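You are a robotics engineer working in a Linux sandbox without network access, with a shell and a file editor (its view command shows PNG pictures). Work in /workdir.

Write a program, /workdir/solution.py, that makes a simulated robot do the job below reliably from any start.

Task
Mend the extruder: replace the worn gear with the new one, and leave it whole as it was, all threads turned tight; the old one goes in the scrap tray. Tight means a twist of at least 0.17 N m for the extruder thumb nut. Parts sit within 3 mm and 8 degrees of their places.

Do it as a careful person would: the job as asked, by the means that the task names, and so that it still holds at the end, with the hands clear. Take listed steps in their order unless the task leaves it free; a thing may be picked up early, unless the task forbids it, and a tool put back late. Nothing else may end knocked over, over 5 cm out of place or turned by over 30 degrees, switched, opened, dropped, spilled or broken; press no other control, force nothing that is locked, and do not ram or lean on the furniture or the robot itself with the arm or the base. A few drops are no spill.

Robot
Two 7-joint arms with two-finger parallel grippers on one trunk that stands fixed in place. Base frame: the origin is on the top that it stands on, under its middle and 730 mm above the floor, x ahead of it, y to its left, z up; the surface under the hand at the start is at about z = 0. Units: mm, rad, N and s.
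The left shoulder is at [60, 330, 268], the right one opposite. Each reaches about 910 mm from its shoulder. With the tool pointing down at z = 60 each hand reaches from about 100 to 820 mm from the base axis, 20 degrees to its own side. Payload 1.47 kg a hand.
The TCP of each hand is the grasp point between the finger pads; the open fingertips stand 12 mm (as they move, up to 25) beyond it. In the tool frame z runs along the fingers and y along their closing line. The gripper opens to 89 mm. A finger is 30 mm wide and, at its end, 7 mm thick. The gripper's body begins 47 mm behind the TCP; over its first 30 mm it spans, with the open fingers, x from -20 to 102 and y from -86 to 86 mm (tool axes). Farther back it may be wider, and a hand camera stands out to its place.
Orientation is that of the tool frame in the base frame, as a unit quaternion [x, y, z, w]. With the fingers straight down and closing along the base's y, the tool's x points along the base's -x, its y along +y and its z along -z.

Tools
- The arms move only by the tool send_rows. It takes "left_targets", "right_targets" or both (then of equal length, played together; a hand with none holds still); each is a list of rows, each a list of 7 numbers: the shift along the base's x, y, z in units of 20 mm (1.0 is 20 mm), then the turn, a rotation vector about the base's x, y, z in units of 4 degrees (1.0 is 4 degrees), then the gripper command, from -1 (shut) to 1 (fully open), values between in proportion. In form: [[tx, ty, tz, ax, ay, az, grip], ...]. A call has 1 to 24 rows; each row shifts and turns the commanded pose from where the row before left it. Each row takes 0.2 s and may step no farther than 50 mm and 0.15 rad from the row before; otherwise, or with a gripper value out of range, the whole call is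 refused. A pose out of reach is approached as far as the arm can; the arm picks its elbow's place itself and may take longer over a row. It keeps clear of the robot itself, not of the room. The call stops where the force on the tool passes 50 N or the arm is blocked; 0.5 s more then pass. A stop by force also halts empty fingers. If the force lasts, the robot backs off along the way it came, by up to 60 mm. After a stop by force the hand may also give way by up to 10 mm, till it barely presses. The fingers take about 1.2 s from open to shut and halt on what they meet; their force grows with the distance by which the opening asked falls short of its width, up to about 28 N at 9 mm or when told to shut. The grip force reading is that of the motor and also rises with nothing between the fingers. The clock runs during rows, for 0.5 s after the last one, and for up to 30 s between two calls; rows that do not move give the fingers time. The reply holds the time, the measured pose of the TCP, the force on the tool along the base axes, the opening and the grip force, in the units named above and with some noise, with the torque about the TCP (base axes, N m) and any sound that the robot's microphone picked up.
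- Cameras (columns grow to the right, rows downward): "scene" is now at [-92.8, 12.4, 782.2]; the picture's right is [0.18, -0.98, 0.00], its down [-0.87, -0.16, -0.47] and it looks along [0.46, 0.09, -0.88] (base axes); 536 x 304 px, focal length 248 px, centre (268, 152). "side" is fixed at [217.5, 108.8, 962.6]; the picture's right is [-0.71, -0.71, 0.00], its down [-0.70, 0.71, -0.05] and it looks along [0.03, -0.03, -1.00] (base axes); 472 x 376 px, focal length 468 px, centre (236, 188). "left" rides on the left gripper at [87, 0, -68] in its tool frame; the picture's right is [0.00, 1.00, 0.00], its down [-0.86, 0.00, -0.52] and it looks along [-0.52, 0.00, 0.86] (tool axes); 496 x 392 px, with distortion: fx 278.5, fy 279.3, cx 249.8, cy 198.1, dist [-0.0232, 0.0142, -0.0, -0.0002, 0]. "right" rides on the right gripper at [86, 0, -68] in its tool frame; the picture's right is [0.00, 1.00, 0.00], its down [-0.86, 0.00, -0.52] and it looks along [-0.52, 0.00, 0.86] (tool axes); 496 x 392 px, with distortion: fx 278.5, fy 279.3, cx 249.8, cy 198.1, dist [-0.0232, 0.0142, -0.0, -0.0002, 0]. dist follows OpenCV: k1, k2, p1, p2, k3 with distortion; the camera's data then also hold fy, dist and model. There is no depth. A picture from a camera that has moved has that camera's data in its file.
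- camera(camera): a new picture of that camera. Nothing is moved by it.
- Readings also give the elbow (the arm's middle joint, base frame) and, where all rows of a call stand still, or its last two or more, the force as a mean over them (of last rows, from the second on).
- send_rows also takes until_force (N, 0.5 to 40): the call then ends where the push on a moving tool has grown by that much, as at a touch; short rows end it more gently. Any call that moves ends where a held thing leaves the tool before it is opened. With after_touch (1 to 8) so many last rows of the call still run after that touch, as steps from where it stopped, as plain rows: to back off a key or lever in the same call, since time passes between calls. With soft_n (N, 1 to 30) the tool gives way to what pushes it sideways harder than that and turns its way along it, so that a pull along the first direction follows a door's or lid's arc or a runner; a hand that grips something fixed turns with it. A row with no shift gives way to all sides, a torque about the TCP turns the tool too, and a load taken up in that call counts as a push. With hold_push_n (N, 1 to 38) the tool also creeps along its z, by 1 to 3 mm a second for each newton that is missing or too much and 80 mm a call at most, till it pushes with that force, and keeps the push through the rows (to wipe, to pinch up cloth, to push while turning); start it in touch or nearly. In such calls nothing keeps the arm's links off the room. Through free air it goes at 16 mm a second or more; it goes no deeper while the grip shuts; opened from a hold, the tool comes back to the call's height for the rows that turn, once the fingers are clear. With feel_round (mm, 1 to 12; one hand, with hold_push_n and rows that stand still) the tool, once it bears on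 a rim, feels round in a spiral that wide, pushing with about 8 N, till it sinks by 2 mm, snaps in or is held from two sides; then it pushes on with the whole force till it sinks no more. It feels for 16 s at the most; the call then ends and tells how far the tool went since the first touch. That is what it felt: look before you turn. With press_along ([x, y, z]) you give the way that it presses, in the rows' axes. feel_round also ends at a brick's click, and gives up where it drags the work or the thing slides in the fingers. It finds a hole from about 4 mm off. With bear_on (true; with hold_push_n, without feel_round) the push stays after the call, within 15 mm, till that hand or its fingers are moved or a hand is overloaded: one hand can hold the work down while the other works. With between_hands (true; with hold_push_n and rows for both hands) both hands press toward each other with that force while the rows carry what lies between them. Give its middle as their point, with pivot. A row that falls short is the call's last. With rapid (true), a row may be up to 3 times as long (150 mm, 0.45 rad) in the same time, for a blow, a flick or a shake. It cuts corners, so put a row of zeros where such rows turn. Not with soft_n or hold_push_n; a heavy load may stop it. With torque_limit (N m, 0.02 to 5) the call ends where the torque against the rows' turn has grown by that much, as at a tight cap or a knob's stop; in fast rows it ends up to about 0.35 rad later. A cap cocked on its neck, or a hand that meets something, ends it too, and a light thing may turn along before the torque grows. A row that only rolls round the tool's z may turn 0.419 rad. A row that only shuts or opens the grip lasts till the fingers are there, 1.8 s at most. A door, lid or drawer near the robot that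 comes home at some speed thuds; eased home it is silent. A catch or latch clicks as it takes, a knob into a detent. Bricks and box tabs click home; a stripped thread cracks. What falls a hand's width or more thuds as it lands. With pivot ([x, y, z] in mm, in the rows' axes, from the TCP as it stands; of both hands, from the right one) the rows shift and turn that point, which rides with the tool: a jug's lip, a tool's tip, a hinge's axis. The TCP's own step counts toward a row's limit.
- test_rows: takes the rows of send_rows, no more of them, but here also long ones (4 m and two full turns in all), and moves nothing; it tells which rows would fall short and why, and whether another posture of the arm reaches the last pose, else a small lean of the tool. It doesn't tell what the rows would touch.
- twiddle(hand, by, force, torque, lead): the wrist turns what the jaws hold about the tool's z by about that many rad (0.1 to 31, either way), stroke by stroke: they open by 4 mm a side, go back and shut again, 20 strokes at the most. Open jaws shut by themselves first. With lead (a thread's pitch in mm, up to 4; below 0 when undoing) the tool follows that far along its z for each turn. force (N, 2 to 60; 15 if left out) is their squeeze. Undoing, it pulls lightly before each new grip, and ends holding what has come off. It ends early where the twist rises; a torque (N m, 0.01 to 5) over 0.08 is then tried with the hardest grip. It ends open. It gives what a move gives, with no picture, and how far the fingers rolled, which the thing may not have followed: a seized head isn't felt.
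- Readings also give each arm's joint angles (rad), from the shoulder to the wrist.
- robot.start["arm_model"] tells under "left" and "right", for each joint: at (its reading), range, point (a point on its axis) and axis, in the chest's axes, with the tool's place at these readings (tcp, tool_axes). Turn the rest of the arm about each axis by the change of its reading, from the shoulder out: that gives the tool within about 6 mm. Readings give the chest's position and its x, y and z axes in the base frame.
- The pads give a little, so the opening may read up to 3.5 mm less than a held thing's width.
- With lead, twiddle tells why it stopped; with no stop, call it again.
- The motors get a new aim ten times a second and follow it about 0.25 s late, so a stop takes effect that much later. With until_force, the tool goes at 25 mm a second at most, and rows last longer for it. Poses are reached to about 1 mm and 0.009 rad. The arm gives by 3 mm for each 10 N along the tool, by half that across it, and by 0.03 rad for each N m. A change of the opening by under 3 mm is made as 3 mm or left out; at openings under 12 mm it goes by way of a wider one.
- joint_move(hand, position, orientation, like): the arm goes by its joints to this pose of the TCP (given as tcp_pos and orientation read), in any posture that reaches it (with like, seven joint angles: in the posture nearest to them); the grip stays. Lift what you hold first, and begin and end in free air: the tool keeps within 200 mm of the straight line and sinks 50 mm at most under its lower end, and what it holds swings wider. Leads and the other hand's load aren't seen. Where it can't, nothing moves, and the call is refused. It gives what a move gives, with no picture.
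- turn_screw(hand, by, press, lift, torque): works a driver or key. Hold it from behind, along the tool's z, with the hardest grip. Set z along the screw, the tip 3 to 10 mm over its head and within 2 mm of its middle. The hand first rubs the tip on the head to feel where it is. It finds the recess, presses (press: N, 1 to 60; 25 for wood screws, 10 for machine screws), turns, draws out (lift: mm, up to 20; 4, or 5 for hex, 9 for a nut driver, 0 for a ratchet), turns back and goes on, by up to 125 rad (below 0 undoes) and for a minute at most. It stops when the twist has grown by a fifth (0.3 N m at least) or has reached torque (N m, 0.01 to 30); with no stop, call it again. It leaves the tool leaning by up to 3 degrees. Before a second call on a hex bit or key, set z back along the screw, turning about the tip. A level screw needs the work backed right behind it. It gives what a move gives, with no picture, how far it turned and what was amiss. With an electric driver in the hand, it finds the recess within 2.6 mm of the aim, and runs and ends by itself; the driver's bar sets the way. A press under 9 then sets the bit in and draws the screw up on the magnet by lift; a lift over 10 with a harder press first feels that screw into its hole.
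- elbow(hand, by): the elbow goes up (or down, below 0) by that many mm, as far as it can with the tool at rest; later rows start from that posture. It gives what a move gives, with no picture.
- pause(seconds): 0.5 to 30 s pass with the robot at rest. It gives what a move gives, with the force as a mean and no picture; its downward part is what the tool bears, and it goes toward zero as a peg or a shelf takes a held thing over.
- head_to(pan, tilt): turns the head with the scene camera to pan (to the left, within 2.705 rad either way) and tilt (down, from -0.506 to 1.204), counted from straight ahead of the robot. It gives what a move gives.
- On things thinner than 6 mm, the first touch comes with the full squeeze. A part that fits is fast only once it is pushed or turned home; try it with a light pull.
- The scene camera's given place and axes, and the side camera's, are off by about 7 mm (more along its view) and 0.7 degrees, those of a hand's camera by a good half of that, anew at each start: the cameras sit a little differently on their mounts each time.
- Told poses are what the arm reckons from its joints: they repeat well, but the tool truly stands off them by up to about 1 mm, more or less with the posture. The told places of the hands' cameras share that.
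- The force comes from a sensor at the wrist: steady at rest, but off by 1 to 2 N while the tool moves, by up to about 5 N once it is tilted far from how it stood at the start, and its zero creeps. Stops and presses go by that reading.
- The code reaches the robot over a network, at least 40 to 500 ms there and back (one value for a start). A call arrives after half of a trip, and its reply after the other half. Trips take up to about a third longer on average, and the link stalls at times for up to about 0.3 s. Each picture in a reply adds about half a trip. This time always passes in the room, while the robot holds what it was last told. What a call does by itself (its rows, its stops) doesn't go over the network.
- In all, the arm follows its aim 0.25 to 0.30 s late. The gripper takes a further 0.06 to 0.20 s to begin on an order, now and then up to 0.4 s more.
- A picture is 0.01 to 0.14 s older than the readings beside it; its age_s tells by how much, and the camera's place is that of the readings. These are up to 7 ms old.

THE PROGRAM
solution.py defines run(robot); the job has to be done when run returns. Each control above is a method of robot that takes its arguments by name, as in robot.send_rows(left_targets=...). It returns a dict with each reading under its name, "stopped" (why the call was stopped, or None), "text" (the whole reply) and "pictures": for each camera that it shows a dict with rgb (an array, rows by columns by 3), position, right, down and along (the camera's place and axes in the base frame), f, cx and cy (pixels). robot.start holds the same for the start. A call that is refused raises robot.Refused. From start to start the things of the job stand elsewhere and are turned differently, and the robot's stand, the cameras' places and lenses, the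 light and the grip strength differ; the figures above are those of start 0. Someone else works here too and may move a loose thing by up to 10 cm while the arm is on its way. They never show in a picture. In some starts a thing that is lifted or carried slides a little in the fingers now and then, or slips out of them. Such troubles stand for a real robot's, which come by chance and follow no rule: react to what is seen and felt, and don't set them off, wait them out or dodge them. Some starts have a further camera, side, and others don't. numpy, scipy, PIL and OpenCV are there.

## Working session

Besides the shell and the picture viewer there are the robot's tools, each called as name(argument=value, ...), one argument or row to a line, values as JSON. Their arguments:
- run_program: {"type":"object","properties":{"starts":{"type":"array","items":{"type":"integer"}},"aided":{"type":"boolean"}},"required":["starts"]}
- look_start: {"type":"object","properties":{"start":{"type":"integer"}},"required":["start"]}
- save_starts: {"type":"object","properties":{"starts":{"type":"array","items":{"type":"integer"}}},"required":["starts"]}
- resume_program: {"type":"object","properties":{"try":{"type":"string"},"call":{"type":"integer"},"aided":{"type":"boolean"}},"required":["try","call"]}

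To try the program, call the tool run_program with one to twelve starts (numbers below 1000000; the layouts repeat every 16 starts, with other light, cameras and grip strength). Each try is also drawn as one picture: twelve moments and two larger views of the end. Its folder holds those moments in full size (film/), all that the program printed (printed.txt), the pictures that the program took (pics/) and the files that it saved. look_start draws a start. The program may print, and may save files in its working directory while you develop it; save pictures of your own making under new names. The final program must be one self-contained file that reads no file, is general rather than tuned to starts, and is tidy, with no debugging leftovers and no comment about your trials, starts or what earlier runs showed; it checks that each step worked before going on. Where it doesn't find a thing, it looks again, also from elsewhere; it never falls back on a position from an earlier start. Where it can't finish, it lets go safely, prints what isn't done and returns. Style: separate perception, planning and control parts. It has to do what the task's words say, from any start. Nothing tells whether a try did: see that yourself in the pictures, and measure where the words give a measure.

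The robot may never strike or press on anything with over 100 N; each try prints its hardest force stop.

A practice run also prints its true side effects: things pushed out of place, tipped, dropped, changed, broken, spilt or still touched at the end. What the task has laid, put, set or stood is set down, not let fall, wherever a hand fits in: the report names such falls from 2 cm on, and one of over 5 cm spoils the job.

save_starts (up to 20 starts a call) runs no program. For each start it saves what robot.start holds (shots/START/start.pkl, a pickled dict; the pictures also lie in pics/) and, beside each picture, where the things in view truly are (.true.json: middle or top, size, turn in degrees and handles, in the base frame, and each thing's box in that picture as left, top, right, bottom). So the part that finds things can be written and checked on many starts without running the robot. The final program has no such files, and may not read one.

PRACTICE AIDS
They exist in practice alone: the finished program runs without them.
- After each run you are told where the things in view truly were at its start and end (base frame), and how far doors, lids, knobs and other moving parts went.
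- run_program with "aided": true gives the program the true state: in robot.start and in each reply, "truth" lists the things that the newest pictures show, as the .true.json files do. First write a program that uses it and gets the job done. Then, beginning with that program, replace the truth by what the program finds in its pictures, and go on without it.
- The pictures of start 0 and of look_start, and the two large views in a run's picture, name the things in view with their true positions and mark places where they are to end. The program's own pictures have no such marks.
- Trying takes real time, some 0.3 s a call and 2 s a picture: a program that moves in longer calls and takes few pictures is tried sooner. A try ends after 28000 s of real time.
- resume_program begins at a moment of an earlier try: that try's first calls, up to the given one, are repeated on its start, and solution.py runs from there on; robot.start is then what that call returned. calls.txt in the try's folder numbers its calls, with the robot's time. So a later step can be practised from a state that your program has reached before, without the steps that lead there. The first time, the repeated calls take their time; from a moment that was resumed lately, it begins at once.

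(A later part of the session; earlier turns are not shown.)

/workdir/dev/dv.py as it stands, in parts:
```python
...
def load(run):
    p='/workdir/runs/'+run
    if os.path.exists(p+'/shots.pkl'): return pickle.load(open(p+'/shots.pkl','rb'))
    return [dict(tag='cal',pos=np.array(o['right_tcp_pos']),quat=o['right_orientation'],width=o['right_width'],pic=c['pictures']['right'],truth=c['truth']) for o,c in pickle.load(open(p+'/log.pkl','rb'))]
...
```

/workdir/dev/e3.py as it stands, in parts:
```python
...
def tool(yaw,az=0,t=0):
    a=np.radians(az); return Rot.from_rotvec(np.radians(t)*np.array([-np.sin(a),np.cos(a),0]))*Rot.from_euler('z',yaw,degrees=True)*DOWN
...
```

run_program(
  starts=[75,69,71,78,70,79,76,66,49,52,56,58],
)

```text
start 75: the program ran to its end; ended at 1064 s after 610 calls; force stops 0; side effects: none; picture: runs/022_start75/film.png
truly, at the start (base frame, mm): extruder motor middle [172.0, 90.0, 50.0], turned -38.0 degrees; new gear middle [431.0, -110.0, 10.0], turned -52.0 degrees; extruder cover middle [172.0, 90.0, 84.0], turned -38.0 degrees; extruder thumb nut middle [143.0, 112.0, 94.0], turned -38.0 degrees; extruder thumb nut middle [200.0, 68.0, 94.0], turned -38.0 degrees; shaft spinner middle [172.0, 90.0, 98.0], turned -38.0 degrees; scrap top [265.0, -74.0, 13.0], turned 159.0 degrees; fixings kit board middle [312.0, 333.0, 10.0], turned -98.0 degrees; extruder leaflet middle [607.0, 110.0, 133.0], turned -93.0 degrees; spares kit board middle [318.0, -123.0, 9.0], turned -90.0 degrees; scrap tray middle [265.0, -74.0, 20.0], turned 159.0 degrees; orange cloth middle [299.0, 609.0, 13.0], its own corners [[205.0, 715.0, 1.0], [213.0, 515.0, 1.0], [399.0, 520.0, 1.0], [372.0, 700.0, 8.0]], 40%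 lying open
truly, at the end (base frame, mm): extruder motor middle [171.0, 89.0, 50.0], turned -38.0 degrees; new gear middle [171.0, 89.0, 68.0], turned -52.0 degrees; extruder cover middle [171.0, 89.0, 84.0], turned -38.0 degrees; extruder thumb nut middle [143.0, 111.0, 94.0], turned 91.0 degrees; extruder thumb nut middle [200.0, 67.0, 94.0], turned 77.0 degrees; shaft spinner middle [171.0, 89.0, 98.0], turned -38.0 degrees; worn gear middle [284.0, -82.0, 23.0], turned -31.0 degrees; scrap top [265.0, -74.0, 13.0], turned 159.0 degrees; scrap tray middle [265.0, -74.0, 20.0], turned 159.0 degrees; spares kit board middle [318.0, -123.0, 9.0], turned -90.0 degrees; orange cloth middle [299.0, 609.0, 13.0], its own corners [[205.0, 715.0, 1.0], [213.0, 515.0, 1.0], [399.0, 520.0, 1.0], [372.0, 700.0, 8.0]], 40% lying open; teal t-shirt middle [317.0, -378.0, 42.0], its own corners (two of the hem, then the upper outer ends) [[222.0, -388.0, 2.0], [338.0, -365.0, 1.0], [222.0, -452.0, 10.0], [240.0, -314.0, 3.0]], the middle of its top edge [401.0, -430.0, 10.0], 11% lying open; extruder leaflet middle [607.0, 110.0, 133.0], turned -93.0 degrees; fixings kit board middle [312.0, 333.0, 10.0], turned -98.0 degrees
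Done: find the extruder, the tray and the new gear.
Done: have the new gear standing ready.
Done: take off the spinner.
Done: take off the thumb nut 1.
Done: take off the thumb nut 2.
Done: take off the cover.
Done: put the worn gear in the scrap tray.
Done: fit the new gear.
Done: fit the cover.
The thumb nut 1 is tight at 0.27 N m.
Done: fit the thumb nut 1.
The thumb nut 2 is tight at 0.24 N m.
Done: fit the thumb nut 2.
Done: fit the spinner.
Done: see that the worn gear is still in the tray.
The extruder is mended.

start 69: the program ran to its end; ended at 847 s after 548 calls; force stops 0; side effects: none; picture: runs/022_start69/film.png
truly, at the start (base frame, mm): extruder motor middle [279.0, 127.0, 50.0], turned -90.0 degrees; new gear middle [228.0, 11.0, 8.0], turned -166.0 degrees; extruder cover middle [279.0, 127.0, 84.0], turned -90.0 degrees; extruder thumb nut middle [279.0, 163.0, 94.0], turned -90.0 degrees; extruder thumb nut middle [279.0, 91.0, 94.0], turned -90.0 degrees; shaft spinner middle [279.0, 127.0, 98.0], turned -90.0 degrees; scrap top [396.0, -113.0, 13.0], turned -39.0 degrees; extruder leaflet middle [579.0, 127.0, 133.0], turned -90.0 degrees; scrap tray middle [396.0, -113.0, 20.0], turned -39.0 degrees; fixings kit board middle [288.0, 362.0, 10.0], turned -62.0 degrees; spares kit board middle [318.0, -123.0, 9.0], turned -90.0 degrees; orange cloth middle [299.0, 609.0, 13.0], its own corners [[205.0, 715.0, 1.0], [213.0, 515.0, 1.0], [399.0, 520.0, 1.0], [372.0, 700.0, 8.0]], 40% lying open
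truly, at the end (base frame, mm): extruder motor middle [278.0, 127.0, 50.0], turned -90.0 degrees; new gear middle [278.0, 128.0, 68.0], turned -52.0 degrees; extruder cover middle [279.0, 128.0, 84.0], turned -90.0 degrees; extruder thumb nut middle [278.0, 163.0, 94.0], turned 101.0 degrees; extruder thumb nut middle [278.0, 91.0, 94.0], turned -5.0 degrees; shaft spinner middle [278.0, 127.0, 98.0], turned -92.0 degrees; worn gear middle [389.0, -122.0, 23.0], turned -120.0 degrees; scrap top [396.0, -113.0, 13.0], turned -38.0 degrees; scrap tray middle [396.0, -113.0, 20.0], turned -38.0 degrees; spares kit board middle [318.0, -123.0, 9.0], turned -90.0 degrees; orange cloth middle [299.0, 609.0, 13.0], its own corners [[205.0, 715.0, 1.0], [213.0, 515.0, 1.0], [399.0, 520.0, 1.0], [372.0, 700.0, 8.0]], 40% lying open; extruder leaflet middle [579.0, 127.0, 133.0], turned -90.0 degrees; teal t-shirt middle [317.0, -378.0, 42.0], its own corners (two of the hem, then the upper outer ends) [[222.0, -388.0, 2.0], [338.0, -365.0, 1.0], [222.0, -452.0, 10.0], [240.0, -314.0, 3.0]], the middle of its top edge [401.0, -430.0, 10.0], 11% lying open; fixings kit board middle [288.0, 362.0, 10.0], turned -62.0 degrees
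Done: find the extruder, the tray and the new gear.
Setback: the new gear was not where it had been.
Done: have the new gear standing ready.
Done: take off the spinner.
Done: take off the thumb nut 1.
Done: take off the thumb nut 2.
Done: take off the cover.
Done: put the worn gear in the scrap tray.
Done: fit the new gear.
Done: fit the cover.
The thumb nut 1 is tight at 0.26 N m.
Done: fit the thumb nut 1.
The thumb nut 2 is tight at 0.25 N m.
Done: fit the thumb nut 2.
Done: fit the spinner.
Done: see that the worn gear is still in the tray.
The extruder is mended.

start 71: the program ran to its end; ended at 1057 s after 604 calls; force stops 0; side effects: none; picture: runs/022_start71/film.png
truly, at the start (base frame, mm): extruder motor middle [279.0, 127.0, 50.0], turned -90.0 degrees; new gear middle [253.0, 4.0, 8.0], turned -175.0 degrees; extruder cover middle [279.0, 127.0, 84.0], turned -90.0 degrees; extruder thumb nut middle [279.0, 163.0, 94.0], turned -90.0 degrees; extruder thumb nut middle [279.0, 91.0, 94.0], turned -90.0 degrees; shaft spinner middle [279.0, 127.0, 98.0], turned -90.0 degrees; scrap top [384.0, -104.0, 13.0], turned 116.0 degrees; scrap tray middle [384.0, -104.0, 20.0], turned 116.0 degrees; extruder leaflet middle [579.0, 127.0, 133.0], turned -90.0 degrees; spares kit board middle [318.0, -123.0, 9.0], turned -90.0 degrees; fixings kit board middle [298.0, 378.0, 10.0], turned -90.0 degrees; teal t-shirt middle [317.0, -378.0, 42.0], its own corners (two of the hem, then the upper outer ends) [[222.0, -388.0, 2.0], [338.0, -365.0, 1.0], [222.0, -452.0, 10.0], [240.0, -314.0, 3.0]], the middle of its top edge [401.0, -430.0, 10.0], 11% lying open; orange cloth middle [299.0, 609.0, 13.0], its own corners [[205.0, 715.0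, 1.0], [213.0, 515.0, 1.0], [399.0, 520.0, 1.0], [372.0, 700.0, 8.0]], 40% lying open
truly, at the end (base frame, mm): extruder motor middle [278.0, 128.0, 50.0], turned -90.0 degrees; new gear middle [278.0, 127.0, 68.0], turned 157.0 degrees; extruder cover middle [278.0, 128.0, 84.0], turned -89.0 degrees; extruder thumb nut middle [278.0, 164.0, 94.0], turned 11.0 degrees; extruder thumb nut middle [278.0, 92.0, 94.0], turned -35.0 degrees; shaft spinner middle [278.0, 128.0, 98.0], turned -88.0 degrees; worn gear middle [372.0, -111.0, 23.0], turned -150.0 degrees; scrap top [384.0, -104.0, 13.0], turned 116.0 degrees; scrap tray middle [384.0, -104.0, 20.0], turned 116.0 degrees; spares kit board middle [318.0, -123.0, 9.0], turned -90.0 degrees; orange cloth middle [299.0, 609.0, 13.0], its own corners [[205.0, 715.0, 1.0], [213.0, 515.0, 1.0], [399.0, 520.0, 1.0], [372.0, 700.0, 8.0]], 40% lying open; extruder leaflet middle [579.0, 127.0, 133.0], turned -90.0 degrees; teal t-shirt middle [317.0, -378.0, 42.0], its own corners (two of the hem, then the upper outer ends) [[222.0, -388.0, 2.0], [338.0, -365.0, 1.0], [222.0, -452.0, 10.0], [240.0, -314.0, 3.0]], the middle of its top edge [401.0, -430.0, 10.0], 11% lying open; fixings kit board middle [298.0, 378.0, 10.0], turned -90.0 degrees
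Done: find the extruder, the tray and the new gear.
Setback: the new gear was not where it had been.
Done: have the new gear standing ready.
Done: take off the spinner.
Done: take off the thumb nut 1.
Done: take off the thumb nut 2.
Done: take off the cover.
Done: put the worn gear in the scrap tray.
Done: fit the new gear.
Done: fit the cover.
The thumb nut 1 is tight at 0.25 N m.
Done: fit the thumb nut 1.
Setback: the thumb nut 2 slid in the fingers.
The thumb nut 2 is tight at 0.25 N m.
Done: fit the thumb nut 2.
Done: fit the spinner.
Done: see that the worn gear is still in the tray.
The extruder is mended.

start 78: the program ran to its end; ended at 922 s after 643 calls; force stops 0; side effects: none; picture: runs/022_start78/film.png
truly, at the start (base frame, mm): extruder motor middle [188.0, 143.0, 50.0], turned -139.0 degrees; new gear middle [200.0, -38.0, 10.0], turned -44.0 degrees; extruder cover middle [188.0, 143.0, 84.0], turned -139.0 degrees; extruder thumb nut middle [215.0, 167.0, 94.0], turned -139.0 degrees; extruder thumb nut middle [161.0, 120.0, 94.0], turned -139.0 degrees; shaft spinner middle [188.0, 143.0, 98.0], turned -139.0 degrees; scrap top [342.0, -109.0, 13.0], turned 57.0 degrees; extruder leaflet middle [598.0, 145.0, 133.0], turned -74.0 degrees; scrap tray middle [342.0, -109.0, 20.0], turned 57.0 degrees; spares kit board middle [318.0, -123.0, 9.0], turned -90.0 degrees; orange cloth middle [299.0, 609.0, 13.0], its own corners [[205.0, 715.0, 1.0], [213.0, 515.0, 1.0], [399.0, 520.0, 1.0], [372.0, 700.0, 8.0]], 40% lying open; fixings kit board middle [298.0, 378.0, 10.0], turned -90.0 degrees
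truly, at the end (base frame, mm): extruder motor middle [188.0, 143.0, 50.0], turned -138.0 degrees; new gear middle [188.0, 144.0, 68.0], turned -2.0 degrees; extruder cover middle [189.0, 143.0, 84.0], turned -138.0 degrees; extruder thumb nut middle [215.0, 167.0, 94.0], turned -29.0 degrees; extruder thumb nut middle [161.0, 119.0, 94.0], turned -8.0 degrees; shaft spinner middle [188.0, 143.0, 98.0], turned -138.0 degrees; worn gear middle [340.0, -107.0, 23.0], turned 151.0 degrees; scrap top [342.0, -109.0, 13.0], turned 57.0 degrees; scrap tray middle [342.0, -109.0, 20.0], turned 57.0 degrees; spares kit board middle [318.0, -123.0, 9.0], turned -90.0 degrees; orange cloth middle [299.0, 609.0, 13.0], its own corners [[205.0, 715.0, 1.0], [213.0, 515.0, 1.0], [399.0, 520.0, 1.0], [372.0, 700.0, 8.0]], 40% lying open; teal t-shirt middle [317.0, -378.0, 42.0], its own corners (two of the hem, then the upper outer ends) [[222.0, -388.0, 2.0], [338.0, -365.0, 1.0], [222.0, -452.0, 10.0], [240.0, -314.0, 3.0]], the middle of its top edge [401.0, -430.0, 10.0], 11% lying open; fixings kit board middle [298.0, 378.0, 10.0], turned -90.0 degrees; extruder leaflet middle [598.0, 145.0, 133.0], turned -74.0 degrees
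Done: find the extruder, the tray and the new gear.
Done: have the new gear standing ready.
Done: take off the spinner.
Done: take off the thumb nut 1.
Done: take off the thumb nut 2.
Done: take off the cover.
Done: put the worn gear in the scrap tray.
Done: fit the new gear.
Done: fit the cover.
The thumb nut 1 is tight at 0.24 N m.
Done: fit the thumb nut 1.
The thumb nut 2 is tight at 0.28 N m.
Done: fit the thumb nut 2.
Done: fit the spinner.
Done: see that the worn gear is still in the tray.
The extruder is mended.

start 70: the program ran to its end; ended at 634 s after 464 calls; force stops 0; side effects: none; picture: runs/022_start70/film.png
truly, at the start (base frame, mm): extruder motor middle [151.0, 51.0, 50.0], turned -73.0 degrees; new gear middle [244.0, -21.0, 19.0], turned 26.0 degrees; extruder cover middle [151.0, 51.0, 84.0], turned -73.0 degrees; extruder thumb nut middle [140.0, 85.0, 94.0], turned -73.0 degrees; extruder thumb nut middle [161.0, 16.0, 94.0], turned -73.0 degrees; shaft spinner middle [151.0, 51.0, 98.0], turned -73.0 degrees; scrap top [313.0, -82.0, 13.0], turned -48.0 degrees; extruder leaflet middle [607.0, 123.0, 133.0], turned -108.0 degrees; scrap tray middle [313.0, -82.0, 20.0], turned -48.0 degrees; fixings kit board middle [315.0, 355.0, 10.0], turned -91.0 degrees; spares kit board middle [318.0, -123.0, 9.0], turned -90.0 degrees; teal t-shirt middle [317.0, -378.0, 42.0], its own corners (two of the hem, then the upper outer ends) [[222.0, -388.0, 2.0], [338.0, -365.0, 1.0], [222.0, -452.0, 10.0], [240.0, -314.0, 3.0]], the middle of its top edge [401.0, -430.0, 10.0], 11% lying open
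truly, at the end (base frame, mm): extruder motor middle [151.0, 51.0, 50.0], turned -73.0 degrees; new gear middle [151.0, 50.0, 68.0], turned 27.0 degrees; extruder cover middle [151.0, 51.0, 84.0], turned -73.0 degrees; extruder thumb nut middle [141.0, 85.0, 94.0], turned 41.0 degrees; extruder thumb nut middle [161.0, 16.0, 94.0], turned 28.0 degrees; shaft spinner middle [151.0, 51.0, 98.0], turned -73.0 degrees; worn gear middle [311.0, -84.0, 23.0], turned -120.0 degrees; scrap top [313.0, -82.0, 13.0], turned -48.0 degrees; scrap tray middle [313.0, -82.0, 20.0], turned -48.0 degrees; spares kit board middle [318.0, -123.0, 9.0], turned -90.0 degrees; orange cloth middle [299.0, 609.0, 13.0], its own corners [[205.0, 715.0, 1.0], [213.0, 515.0, 1.0], [399.0, 520.0, 1.0], [372.0, 700.0, 8.0]], 40% lying open; teal t-shirt middle [317.0, -378.0, 42.0], its own corners (two of the hem, then the upper outer ends) [[222.0, -388.0, 2.0], [338.0, -365.0, 1.0], [222.0, -452.0, 10.0], [240.0, -314.0, 3.0]], the middle of its top edge [401.0, -430.0, 10.0], 11% lying open; extruder leaflet middle [607.0, 123.0, 133.0], turned -108.0 degrees; fixings kit board middle [315.0, 355.0, 10.0], turned -91.0 degrees
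Done: find the extruder, the tray and the new gear.
Done: have the new gear standing ready.
Done: take off the spinner.
Done: take off the thumb nut 1.
Done: take off the thumb nut 2.
Done: take off the cover.
Done: put the worn gear in the scrap tray.
Done: fit the new gear.
Done: fit the cover.
The thumb nut 1 is tight at 0.26 N m.
Done: fit the thumb nut 1.
The thumb nut 2 is tight at 0.30 N m.
Done: fit the thumb nut 2.
Done: fit the spinner.
Done: see that the worn gear is still in the tray.
The extruder is mended.

start 79: the program ran to its end; ended at 964 s after 598 calls; force stops 0; side effects: none; picture: runs/022_start79/film.png
truly, at the start (base frame, mm): extruder motor middle [157.0, 77.0, 50.0], turned -47.0 degrees; new gear middle [401.0, -71.0, 19.0], turned 75.0 degrees; extruder cover middle [157.0, 77.0, 84.0], turned -47.0 degrees; extruder thumb nut middle [133.0, 103.0, 94.0], turned -47.0 degrees; extruder thumb nut middle [182.0, 50.0, 94.0], turned -47.0 degrees; shaft spinner middle [157.0, 77.0, 98.0], turned -47.0 degrees; scrap top [337.0, -142.0, 13.0], turned 38.0 degrees; scrap tray middle [337.0, -142.0, 20.0], turned 38.0 degrees; fixings kit board middle [286.0, 262.0, 10.0], turned -92.0 degrees; spares kit board middle [318.0, -123.0, 9.0], turned -90.0 degrees; extruder leaflet middle [625.0, 88.0, 133.0], turned -90.0 degrees; teal t-shirt middle [317.0, -378.0, 42.0], its own corners (two of the hem, then the upper outer ends) [[222.0, -388.0, 2.0], [338.0, -365.0, 1.0], [222.0, -452.0, 10.0], [240.0, -314.0, 3.0]], the middle of its top edge [401.0, -430.0, 10.0], 11% lying open
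truly, at the end (base frame, mm): extruder motor middle [157.0, 75.0, 50.0], turned -48.0 degrees; new gear middle [157.0, 75.0, 68.0], turned 87.0 degrees; extruder cover middle [157.0, 76.0, 84.0], turned -48.0 degrees; extruder thumb nut middle [133.0, 102.0, 94.0], turned 51.0 degrees; extruder thumb nut middle [181.0, 48.0, 94.0], turned 66.0 degrees; shaft spinner middle [157.0, 75.0, 98.0], turned -45.0 degrees; worn gear middle [340.0, -145.0, 23.0], turned -61.0 degrees; scrap top [337.0, -142.0, 13.0], turned 38.0 degrees; scrap tray middle [337.0, -142.0, 20.0], turned 38.0 degrees; spares kit board middle [318.0, -123.0, 9.0], turned -90.0 degrees; orange cloth middle [299.0, 609.0, 13.0], its own corners [[205.0, 715.0, 1.0], [213.0, 515.0, 1.0], [399.0, 520.0, 1.0], [372.0, 700.0, 8.0]], 40% lying open; teal t-shirt middle [317.0, -378.0, 42.0], its own corners (two of the hem, then the upper outer ends) [[222.0, -388.0, 2.0], [338.0, -365.0, 1.0], [222.0, -452.0, 10.0], [240.0, -314.0, 3.0]], the middle of its top edge [401.0, -430.0, 10.0], 11% lying open; extruder leaflet middle [625.0, 88.0, 133.0], turned -90.0 degrees
Done: find the extruder, the tray and the new gear.
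Done: have the new gear standing ready.
Done: take off the spinner.
Done: take off the thumb nut 1.
Done: take off the thumb nut 2.
Done: take off the cover.
Done: put the worn gear in the scrap tray.
Done: fit the new gear.
Done: fit the cover.
The thumb nut 1 is tight at 0.25 N m.
Done: fit the thumb nut 1.
The thumb nut 2 is tight at 0.26 N m.
Done: fit the thumb nut 2.
Done: fit the spinner.
Done: see that the worn gear is still in the tray.
The extruder is mended.

start 76: the program ran to its end; ended at 650 s after 488 calls; force stops 0; side effects: none; picture: runs/022_start76/film.png
truly, at the start (base frame, mm): extruder motor middle [279.0, 127.0, 50.0], turned -90.0 degrees; new gear middle [203.0, 1.0, 10.0], turned 116.0 degrees; extruder cover middle [279.0, 127.0, 84.0], turned -90.0 degrees; extruder thumb nut middle [279.0, 163.0, 94.0], turned -90.0 degrees; extruder thumb nut middle [279.0, 91.0, 94.0], turned -90.0 degrees; shaft spinner middle [279.0, 127.0, 98.0], turned -90.0 degrees; scrap top [421.0, -125.0, 11.0], turned 101.0 degrees; fixings kit board middle [298.0, 378.0, 10.0], turned -90.0 degrees; scrap tray middle [422.0, -125.0, 17.0], turned 101.0 degrees; extruder leaflet middle [579.0, 127.0, 133.0], turned -90.0 degrees; spares kit board middle [318.0, -123.0, 9.0], turned -90.0 degrees; orange cloth middle [299.0, 609.0, 13.0], its own corners [[205.0, 715.0, 1.0], [213.0, 515.0, 1.0], [399.0, 520.0, 1.0], [372.0, 700.0, 8.0]], 40% lying open; red parts tray middle [827.0, 502.0, 143.0], turned -135.0 degrees; hex key middle [820.0, 622.0, 133.0], turned -135.0 degrees; teal t-shirt middle [317.0, -378.0, 42.0], its own corners (two of the hem, then the upper outer ends) [[222.0, -388.0, 2.0], [338.0, -365.0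, 1.0], [222.0, -452.0, 10.0], [240.0, -314.0, 3.0]], the middle of its top edge [401.0, -430.0, 10.0], 11% lying open
truly, at the end (base frame, mm): extruder motor middle [278.0, 127.0, 50.0], turned -90.0 degrees; new gear middle [279.0, 127.0, 68.0], turned 57.0 degrees; extruder cover middle [279.0, 128.0, 84.0], turned -90.0 degrees; extruder thumb nut middle [279.0, 163.0, 94.0], turned -50.0 degrees; extruder thumb nut middle [278.0, 91.0, 94.0], turned 23.0 degrees; shaft spinner middle [278.0, 127.0, 98.0], turned -90.0 degrees; worn gear middle [432.0, -146.0, 19.0], turned -130.0 degrees; scrap top [429.0, -127.0, 10.0], turned 94.0 degrees; scrap tray middle [430.0, -127.0, 16.0], turned 94.0 degrees; spares kit board middle [318.0, -123.0, 9.0], turned -90.0 degrees; orange cloth middle [299.0, 609.0, 13.0], its own corners [[205.0, 715.0, 1.0], [213.0, 515.0, 1.0], [399.0, 520.0, 1.0], [372.0, 700.0, 8.0]], 40% lying open; extruder leaflet middle [579.0, 127.0, 133.0], turned -90.0 degrees; teal t-shirt middle [317.0, -378.0, 42.0], its own corners (two of the hem, then the upper outer ends) [[222.0, -388.0, 2.0], [338.0, -365.0, 1.0], [222.0, -452.0, 10.0], [240.0, -314.0, 3.0]], the middle of its top edge [401.0, -430.0, 10.0], 11% lying open; fixings kit board middle [298.0, 378.0, 10.0], turned -90.0 degrees
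Done: find the extruder, the tray and the new gear.
Done: have the new gear standing ready.
Done: take off the spinner.
Done: take off the thumb nut 1.
Done: take off the thumb nut 2.
Done: take off the cover.
Done: put the worn gear in the scrap tray.
Done: fit the new gear.
Done: fit the cover.
The thumb nut 1 is tight at 0.26 N m.
Done: fit the thumb nut 1.
The thumb nut 2 is tight at 0.25 N m.
Done: fit the thumb nut 2.
Done: fit the spinner.
Done: see that the worn gear is still in the tray.
The extruder is mended.

start 66: the program ran to its end; ended at 908 s after 593 calls; force stops 0; side effects: none; picture: runs/022_start66/film.png
truly, at the start (base frame, mm): extruder motor middle [279.0, 127.0, 50.0], turned -90.0 degrees; new gear middle [342.0, 3.0, 8.0], turned -2.0 degrees; extruder cover middle [279.0, 127.0, 84.0], turned -90.0 degrees; extruder thumb nut middle [279.0, 163.0, 94.0], turned -90.0 degrees; extruder thumb nut middle [279.0, 91.0, 94.0], turned -90.0 degrees; shaft spinner middle [279.0, 127.0, 98.0], turned -90.0 degrees; scrap top [307.0, -117.0, 13.0], turned -165.0 degrees; extruder leaflet middle [579.0, 127.0, 133.0], turned -90.0 degrees; fixings kit board middle [298.0, 378.0, 10.0], turned -90.0 degrees; scrap tray middle [307.0, -117.0, 20.0], turned -165.0 degrees; spares kit board middle [318.0, -123.0, 9.0], turned -90.0 degrees
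truly, at the end (base frame, mm): extruder motor middle [278.0, 127.0, 50.0], turned -90.0 degrees; new gear middle [278.0, 126.0, 68.0], turned 7.0 degrees; extruder cover middle [278.0, 127.0, 84.0], turned -90.0 degrees; extruder thumb nut middle [278.0, 163.0, 94.0], turned 41.0 degrees; extruder thumb nut middle [278.0, 91.0, 94.0], turned -38.0 degrees; shaft spinner middle [278.0, 127.0, 98.0], turned -91.0 degrees; worn gear middle [308.0, -120.0, 23.0], turned -89.0 degrees; scrap top [307.0, -117.0, 13.0], turned -165.0 degrees; scrap tray middle [307.0, -117.0, 20.0], turned -165.0 degrees; spares kit board middle [318.0, -123.0, 9.0], turned -90.0 degrees; orange cloth middle [299.0, 609.0, 13.0], its own corners [[205.0, 715.0, 1.0], [213.0, 515.0, 1.0], [399.0, 520.0, 1.0], [372.0, 700.0, 8.0]], 40% lying open; teal t-shirt middle [317.0, -378.0, 42.0], its own corners (two of the hem, then the upper outer ends) [[222.0, -388.0, 2.0], [338.0, -365.0, 1.0], [222.0, -452.0, 10.0], [240.0, -314.0, 3.0]], the middle of its top edge [401.0, -430.0, 10.0], 11% lying open; fixings kit board middle [298.0, 378.0, 10.0], turned -90.0 degrees; extruder leaflet middle [579.0, 127.0, 133.0], turned -90.0 degrees
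Done: find the extruder, the tray and the new gear.
Setback: the new gear was not where it had been.
Done: have the new gear standing ready.
Done: take off the spinner.
Done: take off the thumb nut 1.
Done: take off the thumb nut 2.
Done: take off the cover.
Done: put the worn gear in the scrap tray.
Done: fit the new gear.
Done: fit the cover.
The thumb nut 1 is tight at 0.26 N m.
Done: fit the thumb nut 1.
The thumb nut 2 is tight at 0.24 N m.
Done: fit the thumb nut 2.
Done: fit the spinner.
Done: see that the worn gear is still in the tray.
The extruder is mended.

start 49: the program ran to its end; ended at 864 s after 506 calls; force stops 0; side effects: none; picture: runs/022_start49/film.png
truly, at the start (base frame, mm): extruder motor middle [279.0, 127.0, 50.0], turned -90.0 degrees; new gear middle [401.0, -57.0, 19.0], turned 178.0 degrees; extruder cover middle [279.0, 127.0, 84.0], turned -90.0 degrees; extruder thumb nut middle [279.0, 163.0, 94.0], turned -90.0 degrees; extruder thumb nut middle [279.0, 91.0, 94.0], turned -90.0 degrees; shaft spinner middle [279.0, 127.0, 98.0], turned -90.0 degrees; scrap top [310.0, -119.0, 13.0], turned -26.0 degrees; fixings kit board middle [298.0, 378.0, 10.0], turned -90.0 degrees; extruder leaflet middle [579.0, 127.0, 133.0], turned -90.0 degrees; scrap tray middle [310.0, -119.0, 20.0], turned -26.0 degrees; spares kit board middle [318.0, -123.0, 9.0], turned -90.0 degrees; orange cloth middle [299.0, 609.0, 13.0], its own corners [[205.0, 715.0, 1.0], [213.0, 515.0, 1.0], [399.0, 520.0, 1.0], [372.0, 700.0, 8.0]], 40% lying open
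truly, at the end (base frame, mm): extruder motor middle [279.0, 126.0, 50.0], turned -90.0 degrees; new gear middle [279.0, 126.0, 68.0], turned -22.0 degrees; extruder cover middle [279.0, 126.0, 84.0], turned -90.0 degrees; extruder thumb nut middle [279.0, 162.0, 94.0], turned 25.0 degrees; extruder thumb nut middle [279.0, 90.0, 94.0], turned -32.0 degrees; shaft spinner middle [279.0, 126.0, 98.0], turned -91.0 degrees; worn gear middle [309.0, -121.0, 23.0], turned -121.0 degrees; scrap top [310.0, -119.0, 13.0], turned -26.0 degrees; scrap tray middle [310.0, -119.0, 20.0], turned -26.0 degrees; spares kit board middle [318.0, -123.0, 9.0], turned -90.0 degrees; orange cloth middle [299.0, 609.0, 13.0], its own corners [[205.0, 715.0, 1.0], [213.0, 515.0, 1.0], [399.0, 520.0, 1.0], [372.0, 700.0, 8.0]], 40% lying open; teal t-shirt middle [317.0, -378.0, 42.0], its own corners (two of the hem, then the upper outer ends) [[222.0, -388.0, 2.0], [338.0, -365.0, 1.0], [222.0, -452.0, 10.0], [240.0, -314.0, 3.0]], the middle of its top edge [401.0, -430.0, 10.0], 11% lying open; fixings kit board middle [298.0, 378.0, 10.0], turned -90.0 degrees; extruder leaflet middle [579.0, 127.0, 133.0], turned -90.0 degrees
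Done: find the extruder, the tray and the new gear.
Done: have the new gear standing ready.
Done: take off the spinner.
Done: take off the thumb nut 1.
Done: take off the thumb nut 2.
Done: take off the cover.
Done: put the worn gear in the scrap tray.
Setback: the right hand was stopped on its way (stopped in row 5 (right hand): the held thing left the tool; the commanded pose is now the measured one).
Done: fit the new gear.
Done: fit the cover.
The thumb nut 1 is tight at 0.24 N m.
Done: fit the thumb nut 1.
The thumb nut 2 is tight at 0.24 N m.
Done: fit the thumb nut 2.
Done: fit the spinner.
Done: see that the worn gear is still in the tray.
The extruder is mended.

start 52: the program ran to its end; ended at 735 s after 491 calls; force stops 0; side effects: none; picture: runs/022_start52/film.png
truly, at the start (base frame, mm): extruder motor middle [281.0, 137.0, 50.0], turned -89.0 degrees; new gear middle [372.0, -1.0, 10.0], turned 25.0 degrees; extruder cover middle [281.0, 137.0, 84.0], turned -89.0 degrees; extruder thumb nut middle [281.0, 173.0, 94.0], turned -89.0 degrees; extruder thumb nut middle [282.0, 101.0, 94.0], turned -89.0 degrees; shaft spinner middle [281.0, 137.0, 98.0], turned -89.0 degrees; scrap top [264.0, -81.0, 13.0], turned 48.0 degrees; spares kit board middle [318.0, -123.0, 9.0], turned -90.0 degrees; scrap tray middle [264.0, -81.0, 20.0], turned 48.0 degrees; fixings kit board middle [298.0, 378.0, 10.0], turned -90.0 degrees; extruder leaflet middle [581.0, 140.0, 133.0], turned -89.0 degrees; orange cloth middle [299.0, 609.0, 13.0], its own corners [[205.0, 715.0, 1.0], [213.0, 515.0, 1.0], [399.0, 520.0, 1.0], [372.0, 700.0, 8.0]], 40% lying open; red parts tray middle [827.0, 502.0, 143.0], turned -135.0 degrees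; hex key middle [820.0, 622.0, 133.0], turned -135.0 degrees; teal t-shirt middle [317.0, -378.0, 42.0], its own corners (two of the hem, then the upper outer ends) [[222.0, -388.0, 2.0], [338.0, -365.0, 1.0], [222.0, -452.0, 10.0], [240.0, -314.0, 3.0]], the middle of its top edge [401.0, -430.0, 10.0], 11% lying open
truly, at the end (base frame, mm): extruder motor middle [281.0, 136.0, 50.0], turned -89.0 degrees; new gear middle [281.0, 136.0, 68.0], turned 55.0 degrees; extruder cover middle [281.0, 137.0, 84.0], turned -89.0 degrees; extruder thumb nut middle [280.0, 172.0, 94.0], turned 25.0 degrees; extruder thumb nut middle [282.0, 100.0, 94.0], turned 144.0 degrees; shaft spinner middle [281.0, 136.0, 98.0], turned -89.0 degrees; worn gear middle [274.0, -70.0, 23.0], turned -120.0 degrees; scrap top [264.0, -81.0, 13.0], turned 48.0 degrees; scrap tray middle [264.0, -81.0, 20.0], turned 48.0 degrees; spares kit board middle [318.0, -123.0, 9.0], turned -90.0 degrees; orange cloth middle [299.0, 609.0, 13.0], its own corners [[205.0, 715.0, 1.0], [213.0, 515.0, 1.0], [399.0, 520.0, 1.0], [372.0, 700.0, 8.0]], 40% lying open; teal t-shirt middle [317.0, -378.0, 42.0], its own corners (two of the hem, then the upper outer ends) [[222.0, -388.0, 2.0], [338.0, -365.0, 1.0], [222.0, -452.0, 10.0], [240.0, -314.0, 3.0]], the middle of its top edge [401.0, -430.0, 10.0], 11% lying open; fixings kit board middle [298.0, 378.0, 10.0], turned -90.0 degrees; extruder leaflet middle [581.0, 140.0, 133.0], turned -89.0 degrees
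Done: find the extruder, the tray and the new gear.
Done: have the new gear standing ready.
Done: take off the spinner.
Done: take off the thumb nut 1.
Done: take off the thumb nut 2.
Done: take off the cover.
Done: put the worn gear in the scrap tray.
Done: fit the new gear.
Done: fit the cover.
The thumb nut 1 is tight at 0.26 N m.
Done: fit the thumb nut 1.
The thumb nut 2 is tight at 0.28 N m.
Done: fit the thumb nut 2.
Done: fit the spinner.
Done: see that the worn gear is still in the tray.
The extruder is mended.

start 56: the program ran to its end; ended at 653 s after 481 calls; force stops 0; side effects: none; picture: runs/022_start56/film.png
truly, at the start (base frame, mm): extruder motor middle [279.0, 127.0, 50.0], turned -90.0 degrees; new gear middle [311.0, -34.0, 19.0], turned 35.0 degrees; extruder cover middle [279.0, 127.0, 84.0], turned -90.0 degrees; extruder thumb nut middle [279.0, 163.0, 94.0], turned -90.0 degrees; extruder thumb nut middle [279.0, 91.0, 94.0], turned -90.0 degrees; shaft spinner middle [279.0, 127.0, 98.0], turned -90.0 degrees; scrap top [323.0, -163.0, 13.0], turned -90.0 degrees; extruder leaflet middle [579.0, 127.0, 133.0], turned -90.0 degrees; scrap tray middle [323.0, -163.0, 20.0], turned -90.0 degrees; spares kit board middle [318.0, -123.0, 9.0], turned -90.0 degrees; fixings kit board middle [298.0, 378.0, 10.0], turned -90.0 degrees; teal t-shirt middle [317.0, -378.0, 42.0], its own corners (two of the hem, then the upper outer ends) [[222.0, -388.0, 2.0], [338.0, -365.0, 1.0], [222.0, -452.0, 10.0], [240.0, -314.0, 3.0]], the middle of its top edge [401.0, -430.0, 10.0], 11% lying open
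truly, at the end (base frame, mm): extruder motor middle [278.0, 127.0, 50.0], turned -90.0 degrees; new gear middle [278.0, 126.0, 68.0], turned 112.0 degrees; extruder cover middle [279.0, 127.0, 84.0], turned -90.0 degrees; extruder thumb nut middle [278.0, 163.0, 94.0], turned 101.0 degrees; extruder thumb nut middle [278.0, 91.0, 94.0], turned -155.0 degrees; shaft spinner middle [278.0, 127.0, 98.0], turned -90.0 degrees; worn gear middle [329.0, -163.0, 23.0], turned -180.0 degrees; scrap top [323.0, -163.0, 13.0], turned -90.0 degrees; scrap tray middle [323.0, -163.0, 20.0], turned -90.0 degrees; spares kit board middle [318.0, -123.0, 9.0], turned -90.0 degrees; teal t-shirt middle [317.0, -378.0, 42.0], its own corners (two of the hem, then the upper outer ends) [[222.0, -388.0, 2.0], [338.0, -365.0, 1.0], [222.0, -452.0, 10.0], [240.0, -314.0, 3.0]], the middle of its top edge [401.0, -430.0, 10.0], 11% lying open; orange cloth middle [299.0, 609.0, 13.0], its own corners [[205.0, 715.0, 1.0], [213.0, 515.0, 1.0], [399.0, 520.0, 1.0], [372.0, 700.0, 8.0]], 40% lying open; fixings kit board middle [298.0, 378.0, 10.0], turned -90.0 degrees; extruder leaflet middle [579.0, 127.0, 133.0], turned -90.0 degrees
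Done: find the extruder, the tray and the new gear.
Done: have the new gear standing ready.
Done: take off the spinner.
Done: take off the thumb nut 1.
Done: take off the thumb nut 2.
Done: take off the cover.
Done: put the worn gear in the scrap tray.
Done: fit the new gear.
Done: fit the cover.
The thumb nut 1 is tight at 0.24 N m.
Done: fit the thumb nut 1.
The thumb nut 2 is tight at 0.26 N m.
Done: fit the thumb nut 2.
Done: fit the spinner.
Done: see that the worn gear is still in the tray.
The extruder is mended.

start 58: the program ran to its end; ended at 775 s after 509 calls; force stops 0; side effects: none; picture: runs/022_start58/film.png
truly, at the start (base frame, mm): extruder motor middle [279.0, 127.0, 50.0], turned -90.0 degrees; new gear middle [388.0, -57.0, 19.0], turned -54.0 degrees; extruder cover middle [279.0, 127.0, 84.0], turned -90.0 degrees; extruder thumb nut middle [279.0, 163.0, 94.0], turned -90.0 degrees; extruder thumb nut middle [279.0, 91.0, 94.0], turned -90.0 degrees; shaft spinner middle [279.0, 127.0, 98.0], turned -90.0 degrees; scrap top [266.0, -78.0, 13.0], turned 58.0 degrees; spares kit board middle [318.0, -123.0, 9.0], turned -90.0 degrees; scrap tray middle [266.0, -78.0, 20.0], turned 58.0 degrees; extruder leaflet middle [579.0, 127.0, 133.0], turned -90.0 degrees; fixings kit board middle [298.0, 378.0, 10.0], turned -90.0 degrees; orange cloth middle [299.0, 609.0, 13.0], its own corners [[205.0, 715.0, 1.0], [213.0, 515.0, 1.0], [399.0, 520.0, 1.0], [372.0, 700.0, 8.0]], 40% lying open; teal t-shirt middle [317.0, -378.0, 42.0], its own corners (two of the hem, then the upper outer ends) [[222.0, -388.0, 2.0], [338.0, -365.0, 1.0], [222.0, -452.0, 10.0], [240.0, -314.0, 3.0]], the middle of its top edge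 [401.0, -430.0, 10.0], 11% lying open; red parts tray middle [827.0, 502.0, 143.0], turned -135.0 degrees
truly, at the end (base frame, mm): extruder motor middle [278.0, 127.0, 50.0], turned -90.0 degrees; new gear middle [278.0, 127.0, 68.0], turned -99.0 degrees; extruder cover middle [279.0, 127.0, 84.0], turned -90.0 degrees; extruder thumb nut middle [278.0, 163.0, 94.0], turned 25.0 degrees; extruder thumb nut middle [278.0, 91.0, 94.0], turned -19.0 degrees; shaft spinner middle [278.0, 127.0, 98.0], turned -92.0 degrees; worn gear middle [276.0, -84.0, 23.0], turned -30.0 degrees; scrap top [266.0, -78.0, 13.0], turned 58.0 degrees; scrap tray middle [266.0, -78.0, 20.0], turned 58.0 degrees; spares kit board middle [318.0, -123.0, 9.0], turned -90.0 degrees; orange cloth middle [299.0, 609.0, 13.0], its own corners [[205.0, 715.0, 1.0], [213.0, 515.0, 1.0], [399.0, 520.0, 1.0], [372.0, 700.0, 8.0]], 40% lying open; teal t-shirt middle [317.0, -378.0, 42.0], its own corners (two of the hem, then the upper outer ends) [[222.0, -388.0, 2.0], [338.0, -365.0, 1.0], [222.0, -452.0, 10.0], [240.0, -314.0, 3.0]], the middle of its top edge [401.0, -430.0, 10.0], 11% lying open; fixings kit board middle [298.0, 378.0, 10.0], turned -90.0 degrees; extruder leaflet middle [579.0, 127.0, 133.0], turned -90.0 degrees
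Done: find the extruder, the tray and the new gear.
Done: have the new gear standing ready.
Done: take off the spinner.
Done: take off the thumb nut 1.
Done: take off the thumb nut 2.
Done: take off the cover.
Done: put the worn gear in the scrap tray.
Done: fit the new gear.
Done: fit the cover.
The thumb nut 1 is tight at 0.25 N m.
Done: fit the thumb nut 1.
The thumb nut 2 is tight at 0.28 N m.
Done: fit the thumb nut 2.
Done: fit the spinner.
Done: see that the worn gear is still in the tray.
The extruder is mended.
```

```bash
cd /workdir
python3 - <<'E'
import cv2,glob,numpy as np,json
ims=[]
for r in (66,69,71):
    fs=sorted(glob.glob('/workdir/runs/022_start%d/pics/*_right.png'%r))[11:19]
    for f in fs:
        im=cv2.rotate(cv2.imread(f),cv2.ROTATE_180); im=cv2.resize(im,(198,157),interpolation=cv2.INTER_AREA); j=json.load(open(f[:-3]+'json'))
        cv2.putText(im,f.split('/')[-1][:3]+' %d %d %d'%tuple(j['position']),(3,14),0,0.45,(0,0,255),1); ims.append(im)
cv2.imwrite('/workdir/m1.png',np.vstack([np.hstack(ims[i:i+8]) for i in range(0,24,8)]))
E
ls runs/022_start49/pics | grep png | tr '\n' ' '
```

```text
000_left.png 000_right.png 000_scene.png 000_side.png 007_right.png 011_right.png 015_right.png 018_right.png 022_right.png 025_right.png 029_right.png 033_right.png 036_right.png 038_right.png 043_right.png 046_right.png 051_right.png 054_right.png 088_right.png 098_right.png 103_right.png 105_right.png 164_right.png 175_right.png 179_right.png 182_right.png 241_right.png 250_right.png 254_right.png 256_right.png 264_right.png 273_right.png 277_right.png 279_right.png 289_right.png 293_right.png 296_right.png 298_right.png 306_right.png 307_right.png 311_right.png 313_right.png 318_right.png 326_right.png 329_right.png 332_right.png 336_right.png 338_right.png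 344_right.png 348_right.png 350_right.png 357_right.png 363_right.png 365_right.png 370_right.png 374_right.png 377_right.png 383_right.png 387_right.png 389_right.png 394_right.png 399_right.png 401_right.png 453_right.png 457_right.png 459_right.png 464_right.png 468_right.png 470_right.png 530_right.png 534_right.png 536_right.png 541_right.png 546_right.png 548_right.png 555_right.png 558_right.png 559_right.png 
```

View /workdir/m1.png

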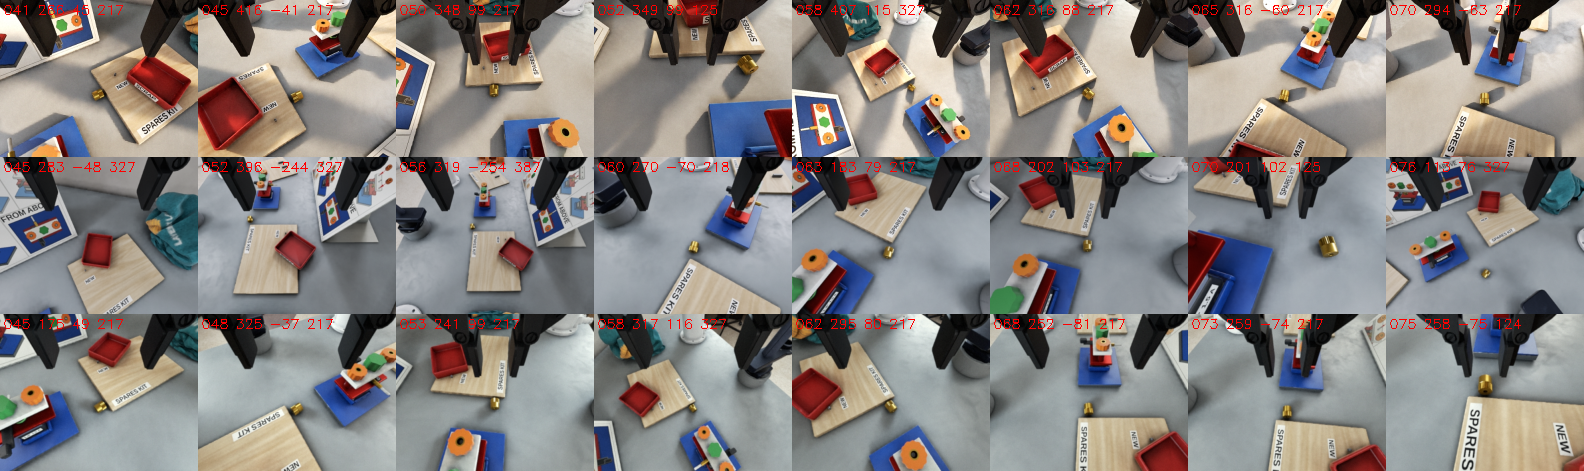

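View /workdir/runs/022_start49/film.png

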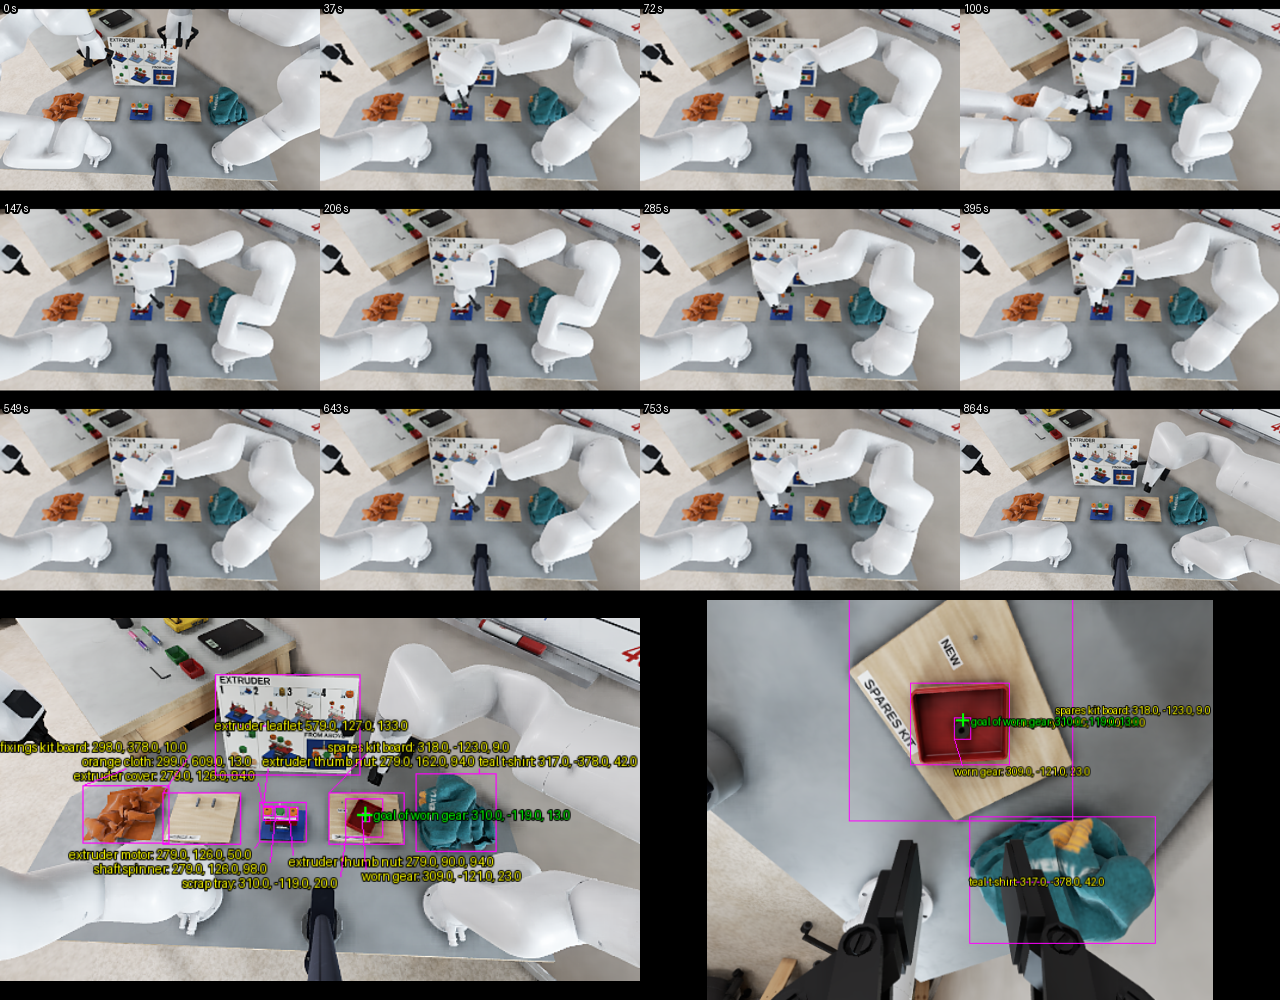

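```bash
cd /workdir; python3 - <<'E'
import cv2,glob,numpy as np,json
ims=[]
for n in (313,318,326,329,332,336,338,344):
    f='/workdir/runs/022_start49/pics/%03d_right.png'%n
    im=cv2.rotate(cv2.imread(f),cv2.ROTATE_180); im=cv2.resize(im,(248,196),interpolation=cv2.INTER_AREA); j=json.load(open(f[:-3]+'json'))
    cv2.putText(im,f.split('/')[-1][:3]+' %d %d %d'%tuple(j['position']),(3,14),0,0.45,(0,0,255),1); ims.append(im)
cv2.imwrite('/workdir/m1.png',np.vstack([np.hstack(ims[i:i+4]) for i in range(0,8,4)]))
E
cmp solution.py runs/022_start49/solution.py && echo same; cp solution.py dev/solution_022.py
```

```text
same
```

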